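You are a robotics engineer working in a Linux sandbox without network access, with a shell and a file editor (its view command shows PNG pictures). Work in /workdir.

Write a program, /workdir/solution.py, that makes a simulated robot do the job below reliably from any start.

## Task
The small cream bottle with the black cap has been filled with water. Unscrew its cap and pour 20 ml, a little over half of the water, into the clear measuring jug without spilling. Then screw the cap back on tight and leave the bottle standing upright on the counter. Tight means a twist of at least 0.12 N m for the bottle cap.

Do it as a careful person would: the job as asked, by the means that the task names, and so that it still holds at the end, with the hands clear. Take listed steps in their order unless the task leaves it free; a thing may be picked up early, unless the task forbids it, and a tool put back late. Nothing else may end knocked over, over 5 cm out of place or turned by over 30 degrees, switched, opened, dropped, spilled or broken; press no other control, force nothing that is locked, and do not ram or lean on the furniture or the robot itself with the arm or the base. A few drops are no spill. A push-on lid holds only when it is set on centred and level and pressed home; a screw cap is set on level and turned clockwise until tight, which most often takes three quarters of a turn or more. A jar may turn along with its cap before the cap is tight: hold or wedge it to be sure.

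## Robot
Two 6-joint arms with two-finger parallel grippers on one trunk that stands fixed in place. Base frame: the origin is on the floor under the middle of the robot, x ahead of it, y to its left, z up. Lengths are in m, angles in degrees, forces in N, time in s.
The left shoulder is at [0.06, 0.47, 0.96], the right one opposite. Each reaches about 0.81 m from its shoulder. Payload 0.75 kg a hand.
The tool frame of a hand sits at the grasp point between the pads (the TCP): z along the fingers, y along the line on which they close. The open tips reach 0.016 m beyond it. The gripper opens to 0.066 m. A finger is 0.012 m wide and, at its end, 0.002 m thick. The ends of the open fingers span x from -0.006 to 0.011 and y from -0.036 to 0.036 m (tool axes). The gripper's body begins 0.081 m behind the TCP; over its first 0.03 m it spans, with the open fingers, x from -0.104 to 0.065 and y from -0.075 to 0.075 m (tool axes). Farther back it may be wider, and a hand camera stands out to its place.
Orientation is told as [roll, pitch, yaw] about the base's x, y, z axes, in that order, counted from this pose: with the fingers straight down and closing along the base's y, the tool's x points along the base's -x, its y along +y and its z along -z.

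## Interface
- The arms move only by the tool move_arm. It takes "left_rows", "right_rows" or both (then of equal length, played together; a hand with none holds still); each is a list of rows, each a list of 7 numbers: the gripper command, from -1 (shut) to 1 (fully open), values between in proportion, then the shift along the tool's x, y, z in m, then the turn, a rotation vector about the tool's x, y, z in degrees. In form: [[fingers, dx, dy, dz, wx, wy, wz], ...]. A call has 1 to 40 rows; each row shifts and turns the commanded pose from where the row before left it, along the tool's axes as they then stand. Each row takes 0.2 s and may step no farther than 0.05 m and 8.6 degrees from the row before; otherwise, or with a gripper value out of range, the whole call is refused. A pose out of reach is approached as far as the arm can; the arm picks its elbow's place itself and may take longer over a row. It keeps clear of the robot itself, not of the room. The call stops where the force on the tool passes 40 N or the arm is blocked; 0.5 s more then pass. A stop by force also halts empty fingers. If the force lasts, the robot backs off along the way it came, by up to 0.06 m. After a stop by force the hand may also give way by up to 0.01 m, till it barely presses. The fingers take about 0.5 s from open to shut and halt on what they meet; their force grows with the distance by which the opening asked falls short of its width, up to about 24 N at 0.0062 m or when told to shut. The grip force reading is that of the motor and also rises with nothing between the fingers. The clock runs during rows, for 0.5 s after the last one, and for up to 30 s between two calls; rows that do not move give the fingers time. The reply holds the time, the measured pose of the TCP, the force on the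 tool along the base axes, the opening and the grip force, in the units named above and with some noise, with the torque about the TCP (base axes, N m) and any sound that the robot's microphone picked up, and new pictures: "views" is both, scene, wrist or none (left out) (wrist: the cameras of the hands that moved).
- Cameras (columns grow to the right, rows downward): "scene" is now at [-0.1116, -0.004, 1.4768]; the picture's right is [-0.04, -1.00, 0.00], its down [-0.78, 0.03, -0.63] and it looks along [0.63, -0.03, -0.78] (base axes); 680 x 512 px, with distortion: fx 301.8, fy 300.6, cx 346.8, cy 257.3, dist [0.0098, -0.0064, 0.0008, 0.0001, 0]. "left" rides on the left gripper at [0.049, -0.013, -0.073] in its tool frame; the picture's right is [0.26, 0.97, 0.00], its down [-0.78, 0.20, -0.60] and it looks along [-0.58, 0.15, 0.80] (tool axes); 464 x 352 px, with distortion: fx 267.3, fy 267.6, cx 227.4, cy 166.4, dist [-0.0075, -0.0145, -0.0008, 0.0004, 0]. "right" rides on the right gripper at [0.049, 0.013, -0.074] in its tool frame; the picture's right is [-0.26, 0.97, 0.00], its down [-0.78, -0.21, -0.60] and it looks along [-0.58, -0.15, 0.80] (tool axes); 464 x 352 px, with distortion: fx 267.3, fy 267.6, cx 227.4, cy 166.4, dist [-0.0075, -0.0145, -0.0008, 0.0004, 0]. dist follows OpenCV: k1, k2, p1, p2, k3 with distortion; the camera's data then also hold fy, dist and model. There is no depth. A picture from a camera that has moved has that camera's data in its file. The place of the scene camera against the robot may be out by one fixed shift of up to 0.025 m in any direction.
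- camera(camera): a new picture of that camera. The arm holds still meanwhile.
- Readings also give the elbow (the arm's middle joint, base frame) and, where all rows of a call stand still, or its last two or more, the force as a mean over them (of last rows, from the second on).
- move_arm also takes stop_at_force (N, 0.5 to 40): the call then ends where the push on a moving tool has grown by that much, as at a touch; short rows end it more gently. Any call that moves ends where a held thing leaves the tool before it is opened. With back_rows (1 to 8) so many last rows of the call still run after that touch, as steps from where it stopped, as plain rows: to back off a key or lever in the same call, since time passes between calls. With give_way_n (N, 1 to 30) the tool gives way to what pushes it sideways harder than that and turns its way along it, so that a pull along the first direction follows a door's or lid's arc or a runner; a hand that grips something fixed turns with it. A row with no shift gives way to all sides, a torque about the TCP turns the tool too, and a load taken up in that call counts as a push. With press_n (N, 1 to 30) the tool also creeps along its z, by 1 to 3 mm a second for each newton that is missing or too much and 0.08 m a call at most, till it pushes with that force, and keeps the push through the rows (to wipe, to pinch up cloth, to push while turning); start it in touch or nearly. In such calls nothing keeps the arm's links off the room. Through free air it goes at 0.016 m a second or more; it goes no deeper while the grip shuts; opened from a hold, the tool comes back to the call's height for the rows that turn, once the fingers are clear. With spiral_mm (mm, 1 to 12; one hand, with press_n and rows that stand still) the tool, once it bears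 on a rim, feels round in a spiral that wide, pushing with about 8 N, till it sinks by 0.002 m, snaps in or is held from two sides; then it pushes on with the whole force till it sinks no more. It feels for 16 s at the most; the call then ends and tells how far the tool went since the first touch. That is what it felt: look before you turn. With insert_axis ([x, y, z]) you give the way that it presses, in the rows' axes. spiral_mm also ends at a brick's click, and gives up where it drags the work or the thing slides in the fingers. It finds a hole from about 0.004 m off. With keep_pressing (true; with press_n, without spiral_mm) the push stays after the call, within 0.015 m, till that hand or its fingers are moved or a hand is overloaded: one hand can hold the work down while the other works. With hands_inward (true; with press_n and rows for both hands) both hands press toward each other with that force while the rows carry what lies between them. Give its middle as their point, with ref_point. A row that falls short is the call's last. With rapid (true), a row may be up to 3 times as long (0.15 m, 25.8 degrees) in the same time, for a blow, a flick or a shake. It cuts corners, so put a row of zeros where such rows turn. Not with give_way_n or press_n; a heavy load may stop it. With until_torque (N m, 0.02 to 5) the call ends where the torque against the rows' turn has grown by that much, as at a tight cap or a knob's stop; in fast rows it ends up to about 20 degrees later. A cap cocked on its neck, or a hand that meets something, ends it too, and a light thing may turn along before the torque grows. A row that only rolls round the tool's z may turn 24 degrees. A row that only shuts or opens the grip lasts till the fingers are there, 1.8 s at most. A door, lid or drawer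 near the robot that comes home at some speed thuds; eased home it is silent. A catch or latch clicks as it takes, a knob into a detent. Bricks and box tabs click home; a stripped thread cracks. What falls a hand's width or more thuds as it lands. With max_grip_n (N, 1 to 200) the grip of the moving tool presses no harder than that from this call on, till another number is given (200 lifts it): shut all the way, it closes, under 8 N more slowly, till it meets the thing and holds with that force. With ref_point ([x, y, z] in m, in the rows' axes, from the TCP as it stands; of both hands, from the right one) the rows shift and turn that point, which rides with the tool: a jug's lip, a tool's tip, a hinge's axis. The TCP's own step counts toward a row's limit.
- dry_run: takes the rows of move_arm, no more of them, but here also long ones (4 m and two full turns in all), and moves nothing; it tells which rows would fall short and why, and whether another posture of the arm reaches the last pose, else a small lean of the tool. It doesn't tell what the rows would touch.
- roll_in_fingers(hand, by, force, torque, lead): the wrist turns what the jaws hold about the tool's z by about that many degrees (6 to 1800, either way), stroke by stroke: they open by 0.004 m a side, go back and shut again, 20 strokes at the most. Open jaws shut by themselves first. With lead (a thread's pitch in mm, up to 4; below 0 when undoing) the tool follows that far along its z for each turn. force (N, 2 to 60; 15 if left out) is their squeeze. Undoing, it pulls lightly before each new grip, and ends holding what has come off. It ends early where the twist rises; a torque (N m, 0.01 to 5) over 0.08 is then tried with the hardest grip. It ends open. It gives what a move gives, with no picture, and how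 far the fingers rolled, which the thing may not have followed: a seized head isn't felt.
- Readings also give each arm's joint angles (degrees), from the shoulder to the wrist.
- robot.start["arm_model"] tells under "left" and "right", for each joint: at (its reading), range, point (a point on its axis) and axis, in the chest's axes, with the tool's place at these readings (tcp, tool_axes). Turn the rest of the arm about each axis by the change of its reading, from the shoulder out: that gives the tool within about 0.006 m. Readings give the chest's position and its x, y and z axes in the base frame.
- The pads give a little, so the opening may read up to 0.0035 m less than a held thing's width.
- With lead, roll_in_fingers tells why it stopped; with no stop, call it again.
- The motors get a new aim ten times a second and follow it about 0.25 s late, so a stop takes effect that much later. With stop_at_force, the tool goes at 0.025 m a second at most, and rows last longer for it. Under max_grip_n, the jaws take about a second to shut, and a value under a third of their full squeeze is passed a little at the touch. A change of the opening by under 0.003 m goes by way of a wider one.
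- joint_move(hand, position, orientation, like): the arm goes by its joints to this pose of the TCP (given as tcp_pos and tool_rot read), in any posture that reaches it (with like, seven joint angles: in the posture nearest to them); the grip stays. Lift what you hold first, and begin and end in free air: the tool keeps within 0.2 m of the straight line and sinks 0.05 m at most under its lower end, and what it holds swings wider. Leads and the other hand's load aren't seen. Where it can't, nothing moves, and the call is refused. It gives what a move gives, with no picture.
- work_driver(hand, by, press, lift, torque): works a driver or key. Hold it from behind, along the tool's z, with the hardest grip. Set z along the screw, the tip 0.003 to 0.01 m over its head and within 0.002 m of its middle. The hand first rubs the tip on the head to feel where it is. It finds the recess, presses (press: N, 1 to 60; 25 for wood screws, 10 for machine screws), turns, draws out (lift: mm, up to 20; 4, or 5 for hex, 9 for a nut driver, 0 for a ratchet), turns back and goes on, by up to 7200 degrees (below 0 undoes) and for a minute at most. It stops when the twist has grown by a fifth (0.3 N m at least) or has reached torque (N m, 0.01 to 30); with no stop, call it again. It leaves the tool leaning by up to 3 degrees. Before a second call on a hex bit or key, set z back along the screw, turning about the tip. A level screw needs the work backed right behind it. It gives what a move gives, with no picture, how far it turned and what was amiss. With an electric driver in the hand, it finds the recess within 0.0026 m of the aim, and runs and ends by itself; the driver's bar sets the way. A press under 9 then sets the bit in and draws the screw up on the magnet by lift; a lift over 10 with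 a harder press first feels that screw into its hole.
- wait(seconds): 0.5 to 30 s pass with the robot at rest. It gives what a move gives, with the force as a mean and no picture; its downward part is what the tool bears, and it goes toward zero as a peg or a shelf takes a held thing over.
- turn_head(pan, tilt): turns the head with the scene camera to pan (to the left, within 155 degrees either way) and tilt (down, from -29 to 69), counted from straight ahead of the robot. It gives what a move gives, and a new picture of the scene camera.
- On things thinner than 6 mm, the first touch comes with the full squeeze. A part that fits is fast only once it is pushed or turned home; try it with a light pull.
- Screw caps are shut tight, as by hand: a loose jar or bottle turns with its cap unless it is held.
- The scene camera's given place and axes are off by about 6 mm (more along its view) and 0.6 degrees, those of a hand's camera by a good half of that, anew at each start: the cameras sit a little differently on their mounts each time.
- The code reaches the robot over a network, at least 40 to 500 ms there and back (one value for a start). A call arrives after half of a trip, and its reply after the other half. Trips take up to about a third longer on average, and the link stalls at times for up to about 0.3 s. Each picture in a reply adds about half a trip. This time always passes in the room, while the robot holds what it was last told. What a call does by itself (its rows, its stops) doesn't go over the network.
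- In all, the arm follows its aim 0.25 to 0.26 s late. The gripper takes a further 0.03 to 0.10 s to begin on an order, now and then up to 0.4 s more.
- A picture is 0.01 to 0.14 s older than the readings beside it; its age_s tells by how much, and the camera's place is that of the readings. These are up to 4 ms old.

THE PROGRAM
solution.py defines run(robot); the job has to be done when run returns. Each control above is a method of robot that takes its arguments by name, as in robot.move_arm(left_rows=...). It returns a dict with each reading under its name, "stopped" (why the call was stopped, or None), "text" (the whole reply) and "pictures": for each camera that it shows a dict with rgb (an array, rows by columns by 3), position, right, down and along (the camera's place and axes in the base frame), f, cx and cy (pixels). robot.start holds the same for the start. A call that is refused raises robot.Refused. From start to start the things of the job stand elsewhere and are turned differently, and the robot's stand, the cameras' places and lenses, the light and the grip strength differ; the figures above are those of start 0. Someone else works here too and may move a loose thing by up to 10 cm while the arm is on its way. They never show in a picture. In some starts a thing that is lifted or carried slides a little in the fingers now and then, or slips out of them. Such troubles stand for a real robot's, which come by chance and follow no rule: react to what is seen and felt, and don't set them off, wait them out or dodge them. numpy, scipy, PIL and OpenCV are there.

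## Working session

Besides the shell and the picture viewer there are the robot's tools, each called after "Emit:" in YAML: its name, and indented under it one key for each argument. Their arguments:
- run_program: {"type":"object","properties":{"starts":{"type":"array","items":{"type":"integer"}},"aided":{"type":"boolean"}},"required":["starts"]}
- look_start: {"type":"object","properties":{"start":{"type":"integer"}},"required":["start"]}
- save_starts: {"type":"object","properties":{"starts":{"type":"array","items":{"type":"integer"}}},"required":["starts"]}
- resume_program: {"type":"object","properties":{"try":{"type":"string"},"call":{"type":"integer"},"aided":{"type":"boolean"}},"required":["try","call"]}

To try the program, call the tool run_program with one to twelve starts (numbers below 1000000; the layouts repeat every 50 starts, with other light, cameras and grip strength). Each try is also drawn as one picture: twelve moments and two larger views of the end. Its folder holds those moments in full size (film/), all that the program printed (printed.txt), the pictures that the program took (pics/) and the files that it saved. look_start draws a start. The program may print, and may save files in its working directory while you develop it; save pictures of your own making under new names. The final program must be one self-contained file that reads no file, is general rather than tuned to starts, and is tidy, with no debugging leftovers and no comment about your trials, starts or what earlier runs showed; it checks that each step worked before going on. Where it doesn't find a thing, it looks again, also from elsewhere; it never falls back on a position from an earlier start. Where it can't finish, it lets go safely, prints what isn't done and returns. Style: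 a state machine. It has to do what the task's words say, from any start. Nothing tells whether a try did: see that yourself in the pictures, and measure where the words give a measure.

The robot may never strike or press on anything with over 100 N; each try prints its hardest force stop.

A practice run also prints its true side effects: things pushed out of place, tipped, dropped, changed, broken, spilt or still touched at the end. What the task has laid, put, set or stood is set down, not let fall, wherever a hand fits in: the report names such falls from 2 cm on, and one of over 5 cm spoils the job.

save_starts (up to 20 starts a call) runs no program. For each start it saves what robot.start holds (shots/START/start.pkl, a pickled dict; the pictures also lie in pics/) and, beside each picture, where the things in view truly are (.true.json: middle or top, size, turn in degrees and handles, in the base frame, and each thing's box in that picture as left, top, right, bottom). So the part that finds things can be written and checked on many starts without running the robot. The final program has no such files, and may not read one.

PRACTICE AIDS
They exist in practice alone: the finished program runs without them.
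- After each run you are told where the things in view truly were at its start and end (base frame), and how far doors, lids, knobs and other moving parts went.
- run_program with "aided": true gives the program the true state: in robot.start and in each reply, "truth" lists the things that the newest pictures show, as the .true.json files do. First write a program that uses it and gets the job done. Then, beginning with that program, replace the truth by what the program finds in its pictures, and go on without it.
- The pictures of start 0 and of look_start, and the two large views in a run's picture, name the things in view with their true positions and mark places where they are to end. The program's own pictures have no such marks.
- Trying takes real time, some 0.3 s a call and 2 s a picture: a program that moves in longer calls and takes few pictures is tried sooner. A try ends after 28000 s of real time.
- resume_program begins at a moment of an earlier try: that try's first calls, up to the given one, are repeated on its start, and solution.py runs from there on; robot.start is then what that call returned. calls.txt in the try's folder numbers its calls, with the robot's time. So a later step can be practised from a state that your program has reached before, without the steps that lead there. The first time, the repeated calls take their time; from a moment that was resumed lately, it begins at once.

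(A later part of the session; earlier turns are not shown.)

View /workdir/tmp/a.png

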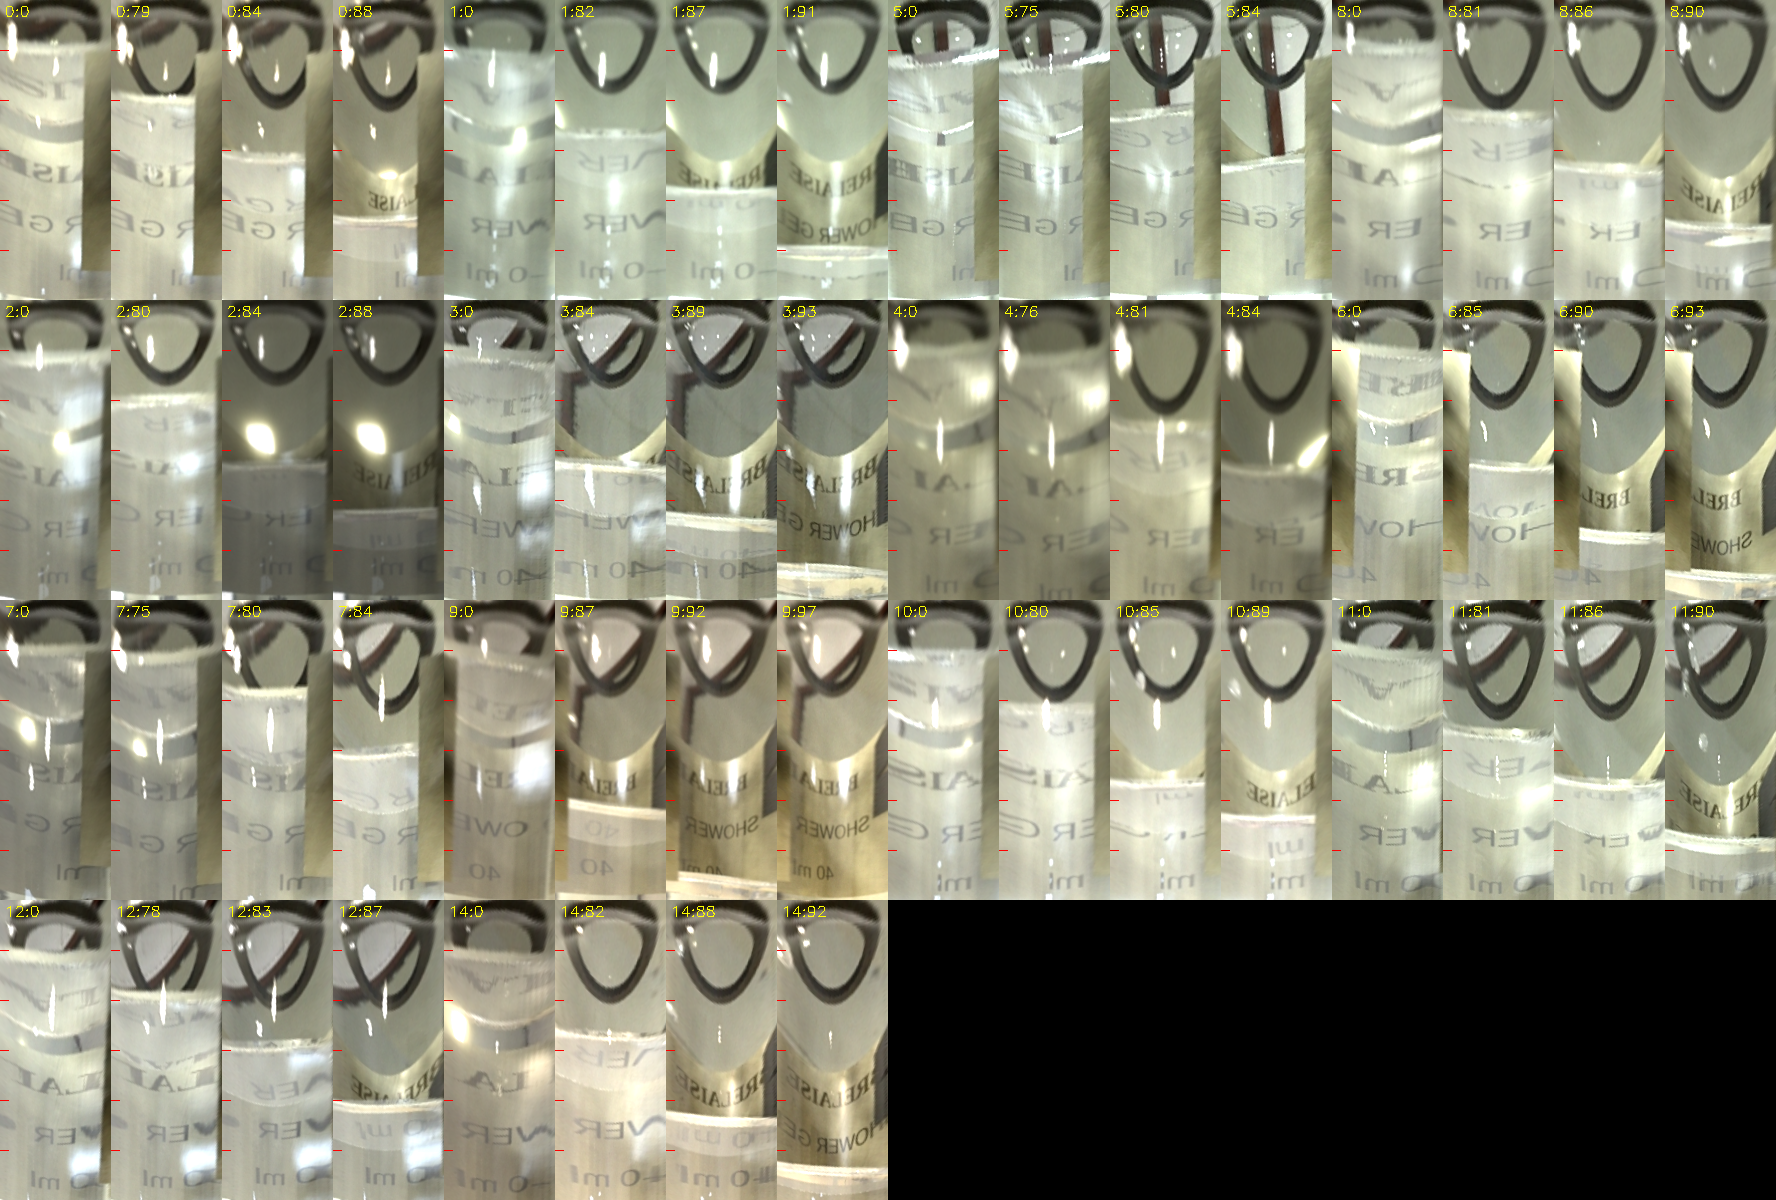

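```bash
cd /workdir && ls && wc -l src/*.py *.py && cat src/a_geometry.py src/b_arm.py
```

```text
__pycache__
dev.py
exp.py
full.py
pics
py
runs
shots
solution.py
src
start0
tmp
tools_l.py
tools_m.py
  104 src/a_geometry.py
  184 src/b_arm.py
  183 src/c_view.py
  110 src/d_shapes.py
   96 src/e_counter.py
  371 src/g_job.py
   25 dev.py
   48 exp.py
    8 full.py
    8 solution.py
   43 tools_l.py
   11 tools_m.py
 1191 total
import cv2
import numpy as np
from scipy.ndimage import map_coordinates
from scipy.optimize import minimize
from scipy.spatial.transform import Rotation

X, Y, Z = np.eye(3)
FINGERS_DOWN = np.diag([-1.0, 1.0, -1.0])


def unit(v):
    return v / np.linalg.norm(v, axis=-1, keepdims=True)


def turn(vector):
    """Rotation matrix of a rotation vector in degrees."""
    return cv2.Rodrigues(np.radians(np.asarray(vector, float)))[0]


def turn_vector(matrix):
    return Rotation.from_matrix(matrix).as_rotvec(degrees=True)


def angle_between(a, b):
    return np.degrees(np.arctan2(np.linalg.norm(np.cross(a, b)), a @ b))


def swing(a, b):
    """The shortest rotation that takes direction a to direction b."""
    axis = np.cross(a, b)
    size = np.linalg.norm(axis)
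    return turn(axis / size * angle_between(a, b)) if size > 1e-9 else np.eye(3)


class Pose:
    """A rigid transform; `@` applies it to another pose or to points."""

    def __init__(self, p=(0, 0, 0), R=np.eye(3)):
        self.p, self.R = np.array(p, float), np.array(R, float)

    def __matmul__(self, other):
        if isinstance(other, Pose):
            return Pose(self.p + self.R @ other.p, self.R @ other.R)
        return np.asarray(other) @ self.R.T + self.p

    @property
    def inv(self):
        return Pose(-self.R.T @ self.p, self.R.T)

    @property
    def axis(self):
        return self.R[:, 2]

    def shifted(self, by):
        return Pose(self.p + by, self.R)

    def toward(self, other, part):
        spin = turn_vector(self.R.T @ other.R)
        return Pose(self.p + part * (other.p - self.p), self.R @ turn(part * spin))


class Kinematics:
    """Forward and inverse kinematics of one arm, from the robot's own arm model."""

    JOINTS = [0, 1, 3, 4, 5, 6]

    def __init__(self, model, chest):
        def pick(key):
            return np.array(model[key], float)[self.JOINTS]

        self.zero, self.limits = pick("at"), pick("range")
        self.points, self.axes = chest @ pick("point"), unit(pick("axis") @ chest.R.T)
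        tool_axes = Rotation.from_matrix(np.array(model["tool_axes"]).T).as_matrix()
        self.tool = chest @ Pose(model["tcp"], tool_axes)
        self.shoulder = self.points[1]
        self.clockwise = np.sign(self.axes[5] @ self.tool.axis)

    def solve(self, joints):
        """The tool's pose and the Jacobian (m and rad per rad) at these joint angles."""
        chain, points, axes = Pose(), [], []
        for point, axis, angle in zip(self.points, self.axes, joints - self.zero):
            points.append(chain @ point)
            axes.append(chain.R @ axis)
            R = turn(axis * angle)
            chain = chain @ Pose(point - R @ point, R)
        tool = chain @ self.tool
        return tool, np.hstack([np.cross(axes, tool.p - np.array(points)), axes]).T

    def forward(self, joints):
        return self.solve(joints)[0]

    def inverse(self, pose, seed):
        """Joint angles near the seed that give this pose, or None if it is out of reach."""
        joints = np.array(seed, float)
        weight = np.array([1, 1, 1, 0.2, 0.2, 0.2])
        for _ in range(60):
            tool, jacobian = self.solve(joints)
            error = weight * np.r_[pose.p - tool.p, np.radians(turn_vector(pose.R @ tool.R.T))]
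            if np.linalg.norm(error) < 2e-5:
                break
            J = weight[:, None] * jacobian
            step = np.degrees(np.linalg.solve(J.T @ J + 2e-5 * np.eye(6), J.T @ error))
            joints = np.clip(joints + step * min(1, 20 / np.abs(step).max()), *self.limits.T)
        return joints if np.linalg.norm(error) < 1e-3 else None


class Setback(Exception):
    """A step did not work."""


class Arm:
    """One arm: keeps track of the commanded pose and turns goals into rows."""

    # How readily each joint is used for a fine correction (degrees).
    NIMBLE = np.array([2.0, 0.25, 0.6, 2.0, 2.0, 4.0])
    # Friction is greater upward than downward, so a joint rests a little off its band's middle.
    EASE = np.array([0.0, 0.25, 0.1, 0.0, 0.0, 0.0])

    def __init__(self, job, side):
        self.job, self.side = job, side
        start = job.reading
        chest = Pose(start["chest position"], np.array(start["chest axes"]).T)
        self.kin = Kinematics(start["arm_model"][side], chest)
        self.aim = self.pose
        self.grip, self.mount_share = 1.0, 0.4
        self.sag = np.array([0.0, -0.4, 0.0, 0.0, 0.0, 0.0])
        self.given_mount = self.mount = self.pose.inv @ View(start["pictures"][side]).pose

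    def read(self, name):
        return np.array(self.job.reading[f"{self.side}_{name}"], float)

    @property
    def pose(self):
        R = Rotation.from_euler("xyz", self.read("tool_rot"), degrees=True).as_matrix()
        return Pose(self.read("tcp_pos"), R @ FINGERS_DOWN)

    @property
    def joints(self):
        return self.read("joint angles")[Kinematics.JOINTS]

    @property
    def twist(self):
        """How far the last joint has rolled the tool clockwise."""
        return self.kin.clockwise * self.joints[5]

    @property
    def gap(self):
        return float(self.read("finger_gap"))

    def look(self):
        """A new picture of the hand's camera, placed in the tool frame."""
        view = View(self.job.call("camera", camera=self.side)["pictures"][self.side], self.mount)
        for finger in finger_solids(self.gap):
            view.hide(finger)
        return view

    def calibrate(self):
        """Find where the hand's camera really sits; the fingers have to be open and empty."""
        mount, share = calibrate_mount(self.look().picture, self.given_mount, self.gap)
        if share > self.mount_share:
            self.mount, self.mount_share = mount, share

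    def facing(self, point, lean, yaw=0.0):
        """A tool pose that leans out from straight down, turned by yaw out of the arm's own plane."""
        out = point - self.kin.shoulder
        heading = np.degrees(np.arctan2(out[1], out[0])) + yaw
        return Pose(point, turn(heading * Z) @ turn(-lean * Y) @ FINGERS_DOWN)

    def reaches(self, pose):
        """Whether the arm takes this pose without being stretched out."""
        return np.linalg.norm(pose.p - 0.2 * pose.axis - self.kin.shoulder) < 0.58 and self.posture(pose) is not None

    def near(self, pose):
        """The joint angles for a pose near the present one."""
        joints = self.kin.inverse(pose, self.joints)
        if joints is None:
            raise Setback(f"a pose is out of the {self.side} arm's reach")
        return joints

    def posture(self, pose):
        """The elbow-up joint angles for a pose, with the forearm near its plane, or None."""
        wrist = pose.p - 0.2 * pose.axis - self.kin.shoulder
        heading = np.degrees(np.arctan2(wrist[1], wrist[0]))
        plain = self.facing(pose.p, angle_between(pose.axis, -Z))
        roll = turn_vector(plain.R.T @ pose.R)[2]
        sign = self.kin.axes[0, 2]
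        lean = angle_between(pose.axis, -Z)
        for seed_roll in (roll, -roll):
            joints = self.kin.inverse(pose, [sign * heading, 10, 90, 0, 80 - 1.2 * lean, -sign * seed_roll])
            if joints is not None and abs(joints[3]) < 80:
                return joints
        return None

    def play(self, poses, **options):
        rows, before = [], self.near(self.pose)
        for pose in poses:
            step = self.aim.inv @ pose
            rows.append([self.grip, *step.p.tolist(), *turn_vector(step.R).tolist()])
            self.aim = pose
        for i in range(0, len(rows), 40):
            reply = self.job.call("move_arm", **{self.side + "_rows": rows[i:i + 40]}, **options)
            if reply["stopped"]:
                self.aim = self.pose
                if "until_torque" in options and "torque" in reply["stopped"]:
                    return reply
                raise Setback(f"the {self.side} arm was stopped: {reply['stopped']}")
        self.learn_sag(before)
        return reply

    def follow(self, path, step, spin, **options):
        """Move along path(0..1), easing in and out, in rows of at most this step and spin."""
        samples = [path(part) for part in np.linspace(0, 1, 13)]
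        moves = [a.inv @ b for a, b in zip(samples, samples[1:])]
        need = 12 * max(max(np.linalg.norm(m.p) / step, np.linalg.norm(turn_vector(m.R)) / spin) for m in moves)
        count = int(np.ceil(need)) + (3 if need > 2 else 1)
        speed = np.minimum(np.minimum(np.arange(count), np.arange(count)[::-1]) + 1, 3)
        poses = [path(part) for part in np.cumsum(speed) / speed.sum()]
        return self.play(poses + poses[-1:], **options)

    def line(self, goal, step=0.02, spin=6, **options):
        start = self.aim
        return self.follow(lambda part: start.toward(goal, part), step, spin, **options)

    def sweep(self, goal, step=0.04, spin=7.5, **options):
        """Go to a far pose by even motion of all joints."""
        first, last = self.near(self.aim), self.posture(goal)
        if last is None:
            raise Setback(f"a pose is out of the {self.side} arm's reach")
        last = last + self.sag
        return self.follow(lambda part: self.kin.forward(first + part * (last - first)), step, spin, **options)

    @property
    def friction(self):
        """By how many degrees each joint trails its command."""
        stretch = np.linalg.norm((self.pose.p - self.kin.shoulder)[:2])
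        return np.array([0.14, np.interp(stretch, [0.33, 0.6], [0.85, 1.2]), 0.42, 0.14, 0.18, 0.15])

    def learn_sag(self, before):
        """Update the steady part of the gap between command and joint, after a free move."""
        now, aimed = (self.kin.inverse(pose, self.joints) for pose in (self.pose, self.aim))
        if now is not None and aimed is not None:
            lead, moved, friction = aimed - now, now - before, self.friction
            self.sag = np.where(np.abs(moved) > 0.3, lead - np.sign(moved) * friction,
                                np.clip(self.sag, lead - friction, lead + friction))

    def nudge(self, goal, fine=False):
        """One correction toward a near goal, leading each joint by its friction."""
        now = self.near(self.pose)
        if fine:
            tool, jacobian = self.kin.solve(now)
            weight = 1 / np.r_[[0.0005] * 3, [np.radians(0.8)] * 3]
            J = weight[:, None] * jacobian * np.radians(self.NIMBLE)
            error = weight * np.r_[goal.p - tool.p, np.radians(turn_vector(goal.R @ tool.R.T))]
            change = self.NIMBLE * np.linalg.solve(J.T @ J + np.eye(6), J.T @ error)
        else:
            change = self.near(goal) - now
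        moving = np.abs(change) > [0.03, 0.2, 0.12, 0.08, 0.08, 0.3]
        self.line(self.kin.forward(now + self.sag + moving * (change + np.sign(change) * self.friction)), 0.01)

    def rest(self):
        """Command the pose that the arm has, so that it does not creep."""
        self.line(self.kin.forward(self.near(self.pose) + self.sag + self.EASE))

    def settle(self, goal, within=0.001, tries=8):
        """Bring the measured pose to a near goal."""
        for _ in range(tries):
            miss = self.pose.inv @ goal
            off, askew = np.linalg.norm(miss.p), np.linalg.norm(turn_vector(miss.R))
            if off < within and askew < 1.2:
                break
            self.nudge(goal, fine=off < 0.003 and askew < 1.2)
        self.rest()

    def go(self, goal, within=0.002, step=0.015):
        """Move in a straight line to a goal for the measured pose."""
        if np.linalg.norm(goal.p - self.pose.p) > 0.02:
            self.line(self.kin.forward(self.near(goal) + self.sag), step)
        self.settle(goal, within)

    def roll_to(self, twist, spin=16, advance=0.0, **options):
        """Turn the last joint, and advance along the tool meanwhile."""
        start, by = self.aim, twist - self.kin.clockwise * self.near(self.aim)[5]
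        return self.follow(lambda part: start @ Pose(part * advance * Z, turn(part * by * Z)), 0.01, spin, **options)

    def fingers(self, opening, **options):
        """Set the opening in m; 0 grips with the full force."""
        self.grip = min(1.0, 2 * opening / 0.066 - 1)
        return self.play([self.aim] * 2, **options)
```

```bash
cd /workdir && cat src/c_view.py src/d_shapes.py
```

```text
class View:
    """A picture together with the pose of its camera in some frame."""

    def __init__(self, picture, pose=None):
        self.picture = picture
        self.rgb = np.asarray(picture["rgb"], np.float32)
        self.gray = self.rgb.mean(axis=2)
        self.focal = np.array([picture["f"], picture.get("fy", picture["f"])])
        self.centre = np.array([picture["cx"], picture["cy"]])
        self.dist = np.array(picture.get("dist", np.zeros(5)), float)
        axes = np.column_stack([picture["right"], picture["down"], picture["along"]])
        self.free = np.ones(self.gray.shape, np.uint8)
        self.pose = pose or Pose(picture["position"], Rotation.from_matrix(axes).as_matrix())

    def distort(self, x, y):
        k1, k2, p1, p2, k3 = self.dist
        r2 = np.minimum(x * x + y * y, 3.0)
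        radial = 1 + r2 * (k1 + r2 * (k2 + r2 * k3))
        return np.stack([x * radial + 2 * p1 * x * y + p2 * (r2 + 2 * x * x),
                         y * radial + 2 * p2 * x * y + p1 * (r2 + 2 * y * y)], axis=-1)

    def project(self, points):
        seen = self.pose.inv @ points
        depth = np.maximum(seen[..., 2], 1e-3)
        return self.distort(seen[..., 0] / depth, seen[..., 1] / depth) * self.focal + self.centre

    def ray(self, pixels):
        wanted = (np.asarray(pixels, float) - self.centre) / self.focal
        flat = wanted
        for _ in range(4):
            flat = flat + wanted - self.distort(flat[..., 0], flat[..., 1])
        return unit(np.concatenate([flat, np.ones_like(flat[..., :1])], axis=-1)) @ self.pose.R.T

    def at_height(self, pixels, height):
        ray = self.ray(pixels)
        return self.pose.p + ray * (height - self.pose.p[2]) / ray[..., 2:]

    def shows(self, pixels, margin=2):
        size = np.array(self.gray.shape[::-1])
        within = np.all((pixels >= margin) & (pixels <= size - 1 - margin), axis=-1)
        column, row = np.moveaxis(np.clip(pixels, 0, size - 1).round().astype(int), -1, 0)
        return within & (self.free[row, column] > 0)

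    def hide(self, points, margin=2):
        """Mark the convex solid spanned by these points as blocking the view."""
        corners = cv2.convexHull(np.clip(self.project(points), -5000, 5000).round().astype(np.int32))
        cv2.fillConvexPoly(self.free, corners, 0)
        cv2.polylines(self.free, [corners], True, 0, 2 * margin)

    def sample(self, pixels, image=None):
        image = self.gray if image is None else image
        return map_coordinates(image, [pixels[..., 1], pixels[..., 0]], order=1, mode="nearest")

    def colours(self, pixels):
        return np.stack([self.sample(pixels, self.rgb[..., channel]) for channel in range(3)], axis=-1)


class Outline:
    """Points on the edge of a dark shape, with the edge's direction and the way outward."""

    def __init__(self, points, along, outward):
        self.points = points
        self.along = np.broadcast_to(along, points.shape)
        self.outward = np.broadcast_to(outward, points.shape)

    @staticmethod
    def join(parts):
        return Outline(*(np.vstack([getattr(part, key) for part in parts])
                         for key in ("points", "along", "outward")))

    def only(self, keep):
        return Outline(self.points[keep], self.along[keep], self.outward[keep])

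    def in_picture(self, view, pose):
        """Pixels of the points and the picture's outward normals there."""
        pixels = view.project(pose @ self.points)
        along = unit(view.project(pose @ (self.points + 1e-4 * self.along)) - pixels + 1e-12)
        outward = view.project(pose @ (self.points + 1e-4 * self.outward)) - pixels
        normals = along[:, ::-1] * [1, -1]
        return pixels, normals * np.sign(np.sum(normals * outward, axis=1, keepdims=True))


def find_edges(view, pixels, normals, reach):
    """Offset along each normal, and height, of the clearest step from dark to bright."""
    steps = np.arange(-reach - 2, reach + 2.01, 0.25)
    line = pixels[:, None] + steps[:, None] * normals[:, None]
    aside = (normals[:, ::-1] * [1, -1])[:, None]
    profile = sum(view.sample(line + k * aside) for k in (-1, 0, 1)) / 3
    rise, steps = profile[:, 8:] - profile[:, :-8], steps[4:-4]
    merit = rise / np.sqrt(profile[:, :-8] + 20) * np.exp(-0.25 * (steps / reach) ** 2)
    best = merit[:, 4:-4].argmax(axis=1) + 4
    window = best[:, None] + np.arange(-4, 5)
    near = np.take_along_axis(rise, window, axis=1)
    height = near.max(axis=1)
    weight = np.maximum(near - 0.7 * height[:, None], 0) + 1e-9
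    return np.sum(weight * steps[window], axis=1) / weight.sum(axis=1), height


def nudged(pose, change):
    return pose @ Pose(change[:3], turn(change[3:]))


def fit_outline(view, shape, pose, spread, reaches=(5, 4, 3, 2, 2), prior=None):
    """Fit a shape's pose to the picture's edges.

    shape(view, pose) gives the Outline; spread tells how far the pose may lie from the prior
    (m and degrees, in the shape's axes). Gives the pose and the share of the outline found.
    """
    prior, spread = prior or pose, np.array(spread, float)
    nudges = np.diag([1e-5] * 3 + [1e-2] * 3)
    share = 0.0
    for reach in reaches:
        outline = shape(view, pose)
        pixels, normals = outline.in_picture(view, pose)
        shown = view.shows(pixels)
        if shown.sum() < 8:
            return pose, 0.0
        points, pixels, normals = outline.points[shown], pixels[shown], normals[shown]
        offsets, heights = find_edges(view, pixels, normals, reach)
        J = np.stack([np.sum((view.project(nudged(pose, n) @ points) - pixels) * normals, axis=1)
                      / n.max() for n in nudges], axis=1) * spread
        back = pose.inv @ prior
        home = np.r_[back.p, turn_vector(back.R)] / spread
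        trust = np.clip((heights - 4) / 12, 0, 1)
        change = np.zeros(6)
        for scale in np.linspace(reach / 2, reach / 5, 6):
            weight = trust / (1 + ((offsets - J @ change) / scale) ** 2) ** 2 / scale ** 2
            change = np.linalg.solve(J.T @ (weight[:, None] * J) + np.eye(6),
                                     J.T @ (weight * offsets) + home)
        share = np.mean((np.abs(offsets - J @ change) < 0.8) & (heights > 8))
        pose = nudged(pose, change * spread)
    return pose, share


def best_shift(view, outline, pose, shifts):
    """Of these shifts of the pose, the one at which the outline is darkest inside against outside."""
    _, normals = outline.in_picture(view, pose)
    pixels = view.project((pose @ outline.points)[None] + shifts[:, None])
    light = np.log(cv2.GaussianBlur(view.gray, (0, 0), 1.0) + 15)
    contrast = view.sample(pixels + 2 * normals, light) - view.sample(pixels - 2 * normals, light)
    score = np.mean(np.clip(contrast, -0.5, 0.5) * view.shows(pixels), axis=1)
    return pose.shifted(shifts[score.argmax()]), score.max()


def grid(*ranges):
    """All points within +-extent at the given step, for each (extent, step)."""
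    axes = [np.arange(-round(extent / step), round(extent / step) + 1) * step for extent, step in ranges]
    return np.stack(np.meshgrid(*axes, indexing="ij"), axis=-1).reshape(-1, len(ranges))


# Straight edges of a finger as the hand's camera sees them, in mm: x, distance behind the
# pad's face and z of both ends, then the way outward.
FINGER_EDGES = [((9.8, 4.89, 9.0), (16.7, 19.36, -25.0), (1, 0, 0)),
                ((-1.96, 0.23, 13.0), (-17.47, 4.51, -30.0), (-1, -1, 0)),
                ((4.5, 0.07, 15.21), (-1.0, 0.0, 14.98), (0, -1, 1))]


def finger_outline(gap):
    parts = []
    for side in (-1, 1):
        for (first, last, outward), count in zip(FINGER_EDGES, (20, 26, 8)):
            flip = np.array([1, side, 1])
            points = np.linspace(first, last, count) / 1000 + [0, gap / 2, 0]
            parts.append(Outline(points * flip, unit(points[-1] - points[0]) * flip, outward * flip))
    return Outline.join(parts)


def finger_solids(gap):
    """Corner points of both fingers in the tool frame."""
    corners = np.array([(8.8, 0, 15.4), (8.8, 2.8, 14), (-1.6, 0, 15), (19.8, 25.7, -40), (-24.7, 6.5, -50),
                        (15, 45, -40), (-24.7, 45, -50)]) / 1000 + [0, gap / 2, 0]
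    return [corners * [1, side, 1] for side in (-1, 1)]


def calibrate_mount(picture, mount, gap):
    """The camera's true pose in the tool frame, from where it sees its own fingers."""
    view, outline = View(picture, Pose()), finger_outline(gap)
    outline = Outline(mount.inv @ outline.points, outline.along @ mount.R, outline.outward @ mount.R)
    shift, _ = best_shift(view, outline, Pose(), grid((0.008, 0.0008), (0.008, 0.0008), (0.014, 0.002)))
    shift, share = fit_outline(view, lambda *_: outline, shift, [0.002, 0.002, 0.004, 0.2, 0.2, 0.3], prior=Pose())
    return mount @ shift.inv, share


def circles(profile, count=48):
    """Points on circles about the z axis, one circle for each (radius, height) in mm."""
    angle = np.linspace(0, 2 * np.pi, count, endpoint=False)
    return np.vstack([np.column_stack([r * np.cos(angle), r * np.sin(angle), np.full(count, z)])
                      for r, z in profile]) / 1000


def hull_outline(view, pose, points, count=90):
    """The silhouette of the convex solid spanned by these points."""
    pixels = view.project(pose @ points)
    corners = cv2.convexHull(pixels.astype(np.float32), returnPoints=False).ravel()
    corners = np.append(corners, corners[0])
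    length = np.r_[0, np.cumsum(np.linalg.norm(np.diff(pixels[corners], axis=0), axis=1) + 1e-6)]
    at = np.interp(np.linspace(0, length[-1], count, endpoint=False), length, np.arange(len(length)))
    first, last = points[corners[at.astype(int)]], points[corners[at.astype(int) + 1]]
    edge = first + (at % 1)[:, None] * (last - first)
    return Outline(edge, unit(last - first), unit(edge - points.mean(axis=0)))


def outside(view, pose, outline, solid, margin=1.5):
    """The part of an outline that is not in front of, or behind, this convex solid."""
    hull = cv2.convexHull(view.project(pose @ solid).astype(np.float32))
    depth = [cv2.pointPolygonTest(hull, tuple(pixel), True) for pixel in view.project(pose @ outline.points)]
    return outline.only(np.array(depth) < -margin)


def hole_outline(view, pose, radius, heights, count=40):
    """The edge of the hole through a flat ring."""
    rims = circles([(radius, z) for z in heights], count).reshape(2, count, 3)
    eye = pose.inv @ view.pose.p
    radial = unit(rims[0] * [1, 1, 0])
    near_side = radial @ unit(eye * [1, 1, 0]) > 0
    points = np.where((near_side == (eye[2] > rims[0, 0, 2]))[:, None], rims[1], rims[0])
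    return Outline(points, np.cross(Z, radial), -radial)


# The cap, and the dark ring on the bottle's neck, from the middle of the shut cap's top.
CAP = circles([(10.9, 0), (11.7, -0.5), (12, -1.6), (12, -14.75), (11.7, -15.15)])
RING = circles([(11.6, -20.6), (12, -19.9), (12, -19.35), (11.6, -18.65)])
BODY = circles([(15.5, -93), (15.5, -32)])


def cap_outline(view, pose):
    return hull_outline(view, pose, CAP)


def ring_outline(view, pose):
    return Outline.join([hull_outline(view, pose, RING, 60), hole_outline(view, pose, 8.7, (-20.2, -19.0))])


def head_outline(view, pose):
    """Cap and ring as one dark shape, as they look from above or from afar."""
    return hull_outline(view, pose, np.vstack([CAP, RING]))


def shut_outline(view, pose):
    """The cap on its bottle, with the ring under it, as they look from the side."""
    return Outline.join([outside(view, pose, cap_outline(view, pose), RING),
                         outside(view, pose, ring_outline(view, pose), CAP)])


def behind(shape, *solids):
    """The shape without the parts that these solids, given in its own frame, cover."""
    def uncovered(view, pose):
        outline = shape(view, pose)
        for solid in solids:
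            outline = outside(view, pose, outline, solid, 2.5)
        return outline
    return uncovered


def track(view, shape, pose, reach, tilt=3.0):
    """Fit a shape that lies within reach of this pose; gives its pose and the share of it found."""
    step, depths = max(0.001, reach / 25), round(reach / 0.01)
    shifts = grid((reach, step), (reach, step), (0, 1)) @ view.pose.R.T
    spread = [max(reach, 0.003)] * 3 + [tilt, tilt, 0.01]
    fits = []
    for depth in 0.007 * np.arange(-depths, depths + 1):
        first = pose.shifted(depth * unit(pose.p - view.pose.p))
        first, _ = best_shift(view, shape(view, first), first, shifts)
        fits.append(fit_outline(view, shape, first, spread, (4, 3, 3, 2, 2)))
    return max(fits, key=lambda fit: fit[1])


def wall(view, pose, angles, heights, radius):
    """Pixels of the bottle's wall: a row for each height over its foot, a column for each bearing."""
    angle, height = np.meshgrid(np.radians(angles), heights)
    points = np.stack([radius * np.cos(angle), radius * np.sin(angle), height - BOTTLE_HEIGHT], axis=-1)
    return view.project(pose @ points)


def bearing(pose, point):
    """The angle round the pose's z axis at which a point lies."""
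    x, y, _ = pose.inv @ point
    return np.degrees(np.arctan2(y, x))


def find_window(looks):
    """The bearing of the gap in the yellowish label, from (view, bottle's pose) all round."""
    angles = np.array([bearing(pose, view.pose.p) + np.arange(-45, 46, 5) for view, pose in looks])
    colours = np.array([view.colours(wall(view, pose, seen, np.linspace(0.02, 0.05, 16), 0.0155)) + 5
                        for (view, pose), seen in zip(looks, angles)])
    yellowness = np.median(np.log(colours[..., 0] / colours[..., 2]), axis=1)
    greyness = yellowness.max(axis=0) - yellowness
    grey = np.clip(greyness / np.maximum(greyness.max(axis=0), 0.03), 0.3, 0.7) - 0.5
    centres = np.arange(0, 360, 3)
    nearness = np.cos(np.radians(angles.ravel() - centres[:, None]))
    return centres[(np.clip(4 * (nearness - 0.35), -1, 1) @ grey.ravel()).argmax()]
```

```bash
cd /workdir && cat src/e_counter.py
```

```text
COUNTER = 0.80
BOTTLE_HEIGHT = 0.093
JUG_HEIGHT = 0.145
JUG_FOOT = 0.040


class Plan:
    """A picture laid out on a level plane over the counter, as seen from above."""

    STEP = 0.002

    def __init__(self, view, height):
        x, y = np.meshgrid(np.arange(0.1, 0.74, self.STEP), np.arange(-0.6, 0.62, self.STEP), indexing="ij")
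        self.points = np.stack([x, y, np.full_like(x, height)], axis=-1)
        pixels = view.project(self.points)
        self.shown = view.shows(pixels, 6)
        self.rgb = cv2.remap(view.rgb, pixels.astype(np.float32), None, cv2.INTER_CUBIC,
                             borderMode=cv2.BORDER_REPLICATE).clip(0)
        self.light = np.log(self.rgb.mean(axis=2) + 10)

    def around(self, image, radius, count):
        """For each place, the image's values at so many points on a circle round it."""
        angles = np.linspace(0, 2 * np.pi, count, endpoint=False)
        moves = radius / self.STEP * np.column_stack([np.cos(angles), np.sin(angles)])
        return np.array([cv2.warpAffine(image, np.array([[1, 0, -dy], [0, 1, -dx]]), image.shape[::-1],
                                        borderMode=cv2.BORDER_REPLICATE) for dx, dy in moves])

    def peaks(self, score, least, count):
        """The best places, at least 3 cm apart, with their scores."""
        score, found = np.where(self.shown, score, -np.inf), []
        while len(found) < count and score.max() > least:
            place = self.points[np.unravel_index(score.argmax(), score.shape)]
            found.append((place, score.max()))
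            score[np.linalg.norm(self.points - place, axis=-1) < 0.03] = -np.inf
        return found


def find_jug(view):
    """The middle of the thin dark circle in the jug's foot and its apparent radius, or None."""
    plan = Plan(view, COUNTER)
    grey = cv2.GaussianBlur(np.log((plan.rgb[..., 2] + 10) / (plan.rgb[..., 0] + 10)), (0, 0), 1.5)
    step = plan.around(grey, JUG_FOOT + 0.004, 24) - plan.around(grey, JUG_FOOT + 0.022, 24)
    greyer = np.sort(np.clip(step, -0.1, 0.1), axis=0)[12:].mean(axis=0) / 0.1
    lines = []
    for radius in JUG_FOOT * np.array([0.985, 1.015, 1.045]):
        inner, line, outer = (plan.around(plan.light, radius + dr, 36) for dr in (-0.005, 0, 0.005))
        lines.append(np.clip(np.minimum(inner, outer) - line, -0.02, 0.04).mean(axis=0) / 0.04)
    found = plan.peaks(np.max(lines, axis=0) + 0.5 * greyer, 0.95, 1)
    if not found:
        return None
    rim, light = circles([(1000, 0)], 90), np.log(view.gray + 10)

    def paleness(circle):
        inner, line, outer = (view.sample(view.project(np.r_[circle[:2], COUNTER] + (circle[2] + dr) * rim), light)
                              for dr in (-0.004, 0, 0.004))
        return np.clip(line - (inner + outer) / 2, -0.15, 0.05).mean()

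    first = np.r_[found[0][0][:2], JUG_FOOT]
    circle = minimize(paleness, first, method="Nelder-Mead",
                      options={"initial_simplex": first + 0.0015 * np.eye(4, 3), "xatol": 1e-5}).x
    return np.r_[circle[:2], COUNTER], circle[2]


def find_caps(view, height):
    """Places of small black spots at this height, the clearest first."""
    plan = Plan(view, height - 0.007)
    light = cv2.GaussianBlur(plan.light, (0, 0), 1.0)
    inside = np.maximum(plan.around(light, 0.007, 8).mean(axis=0), light)
    outside = np.sort(plan.around(light, 0.022, 12), axis=0)[2:7].mean(axis=0)
    return [(place + 0.007 * Z, score) for place, score in plan.peaks(outside - inside, 0.3, 12)]


def counter_colour(view):
    """The commonest colour of the counter within the arms' reach."""
    points = np.c_[grid((0.12, 0.01), (0.3, 0.01)) + [0.42, 0.05], np.full(25 * 61, COUNTER)]
    pixels = view.project(points)
    return np.median(view.colours(pixels[view.shows(pixels)]), axis=0)


def bare_share(view, points, counter):
    """How many of these points of the counter have its colour."""
    odd = np.log((view.colours(view.project(points)) + 10) / (counter + 10))
    return np.mean((np.abs(odd.mean(axis=1)) < 0.45) & (np.ptp(odd, axis=1) < 0.2))


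def find_bottles(view):
    """Tops of black caps over a foot that has bare counter round it, the likeliest first."""
    counter, found = counter_colour(view), []
    for top, score in find_caps(view, COUNTER + BOTTLE_HEIGHT):
        bare = bare_share(view, top + circles([(32, -93), (45, -93)], 24), counter)
        pose, _ = best_shift(view, head_outline(view, Pose(top)), Pose(top), grid((0.016, 0.002), (0.016, 0.002), (0, 1)))
        pose, share = fit_outline(view, head_outline, pose, [0.005, 0.005, 0.001, 0.1, 0.1, 0.1], (2, 2))
        found.append((pose.p, score * bare * share ** 2))
    return sorted(found, key=lambda item: -item[1])
```

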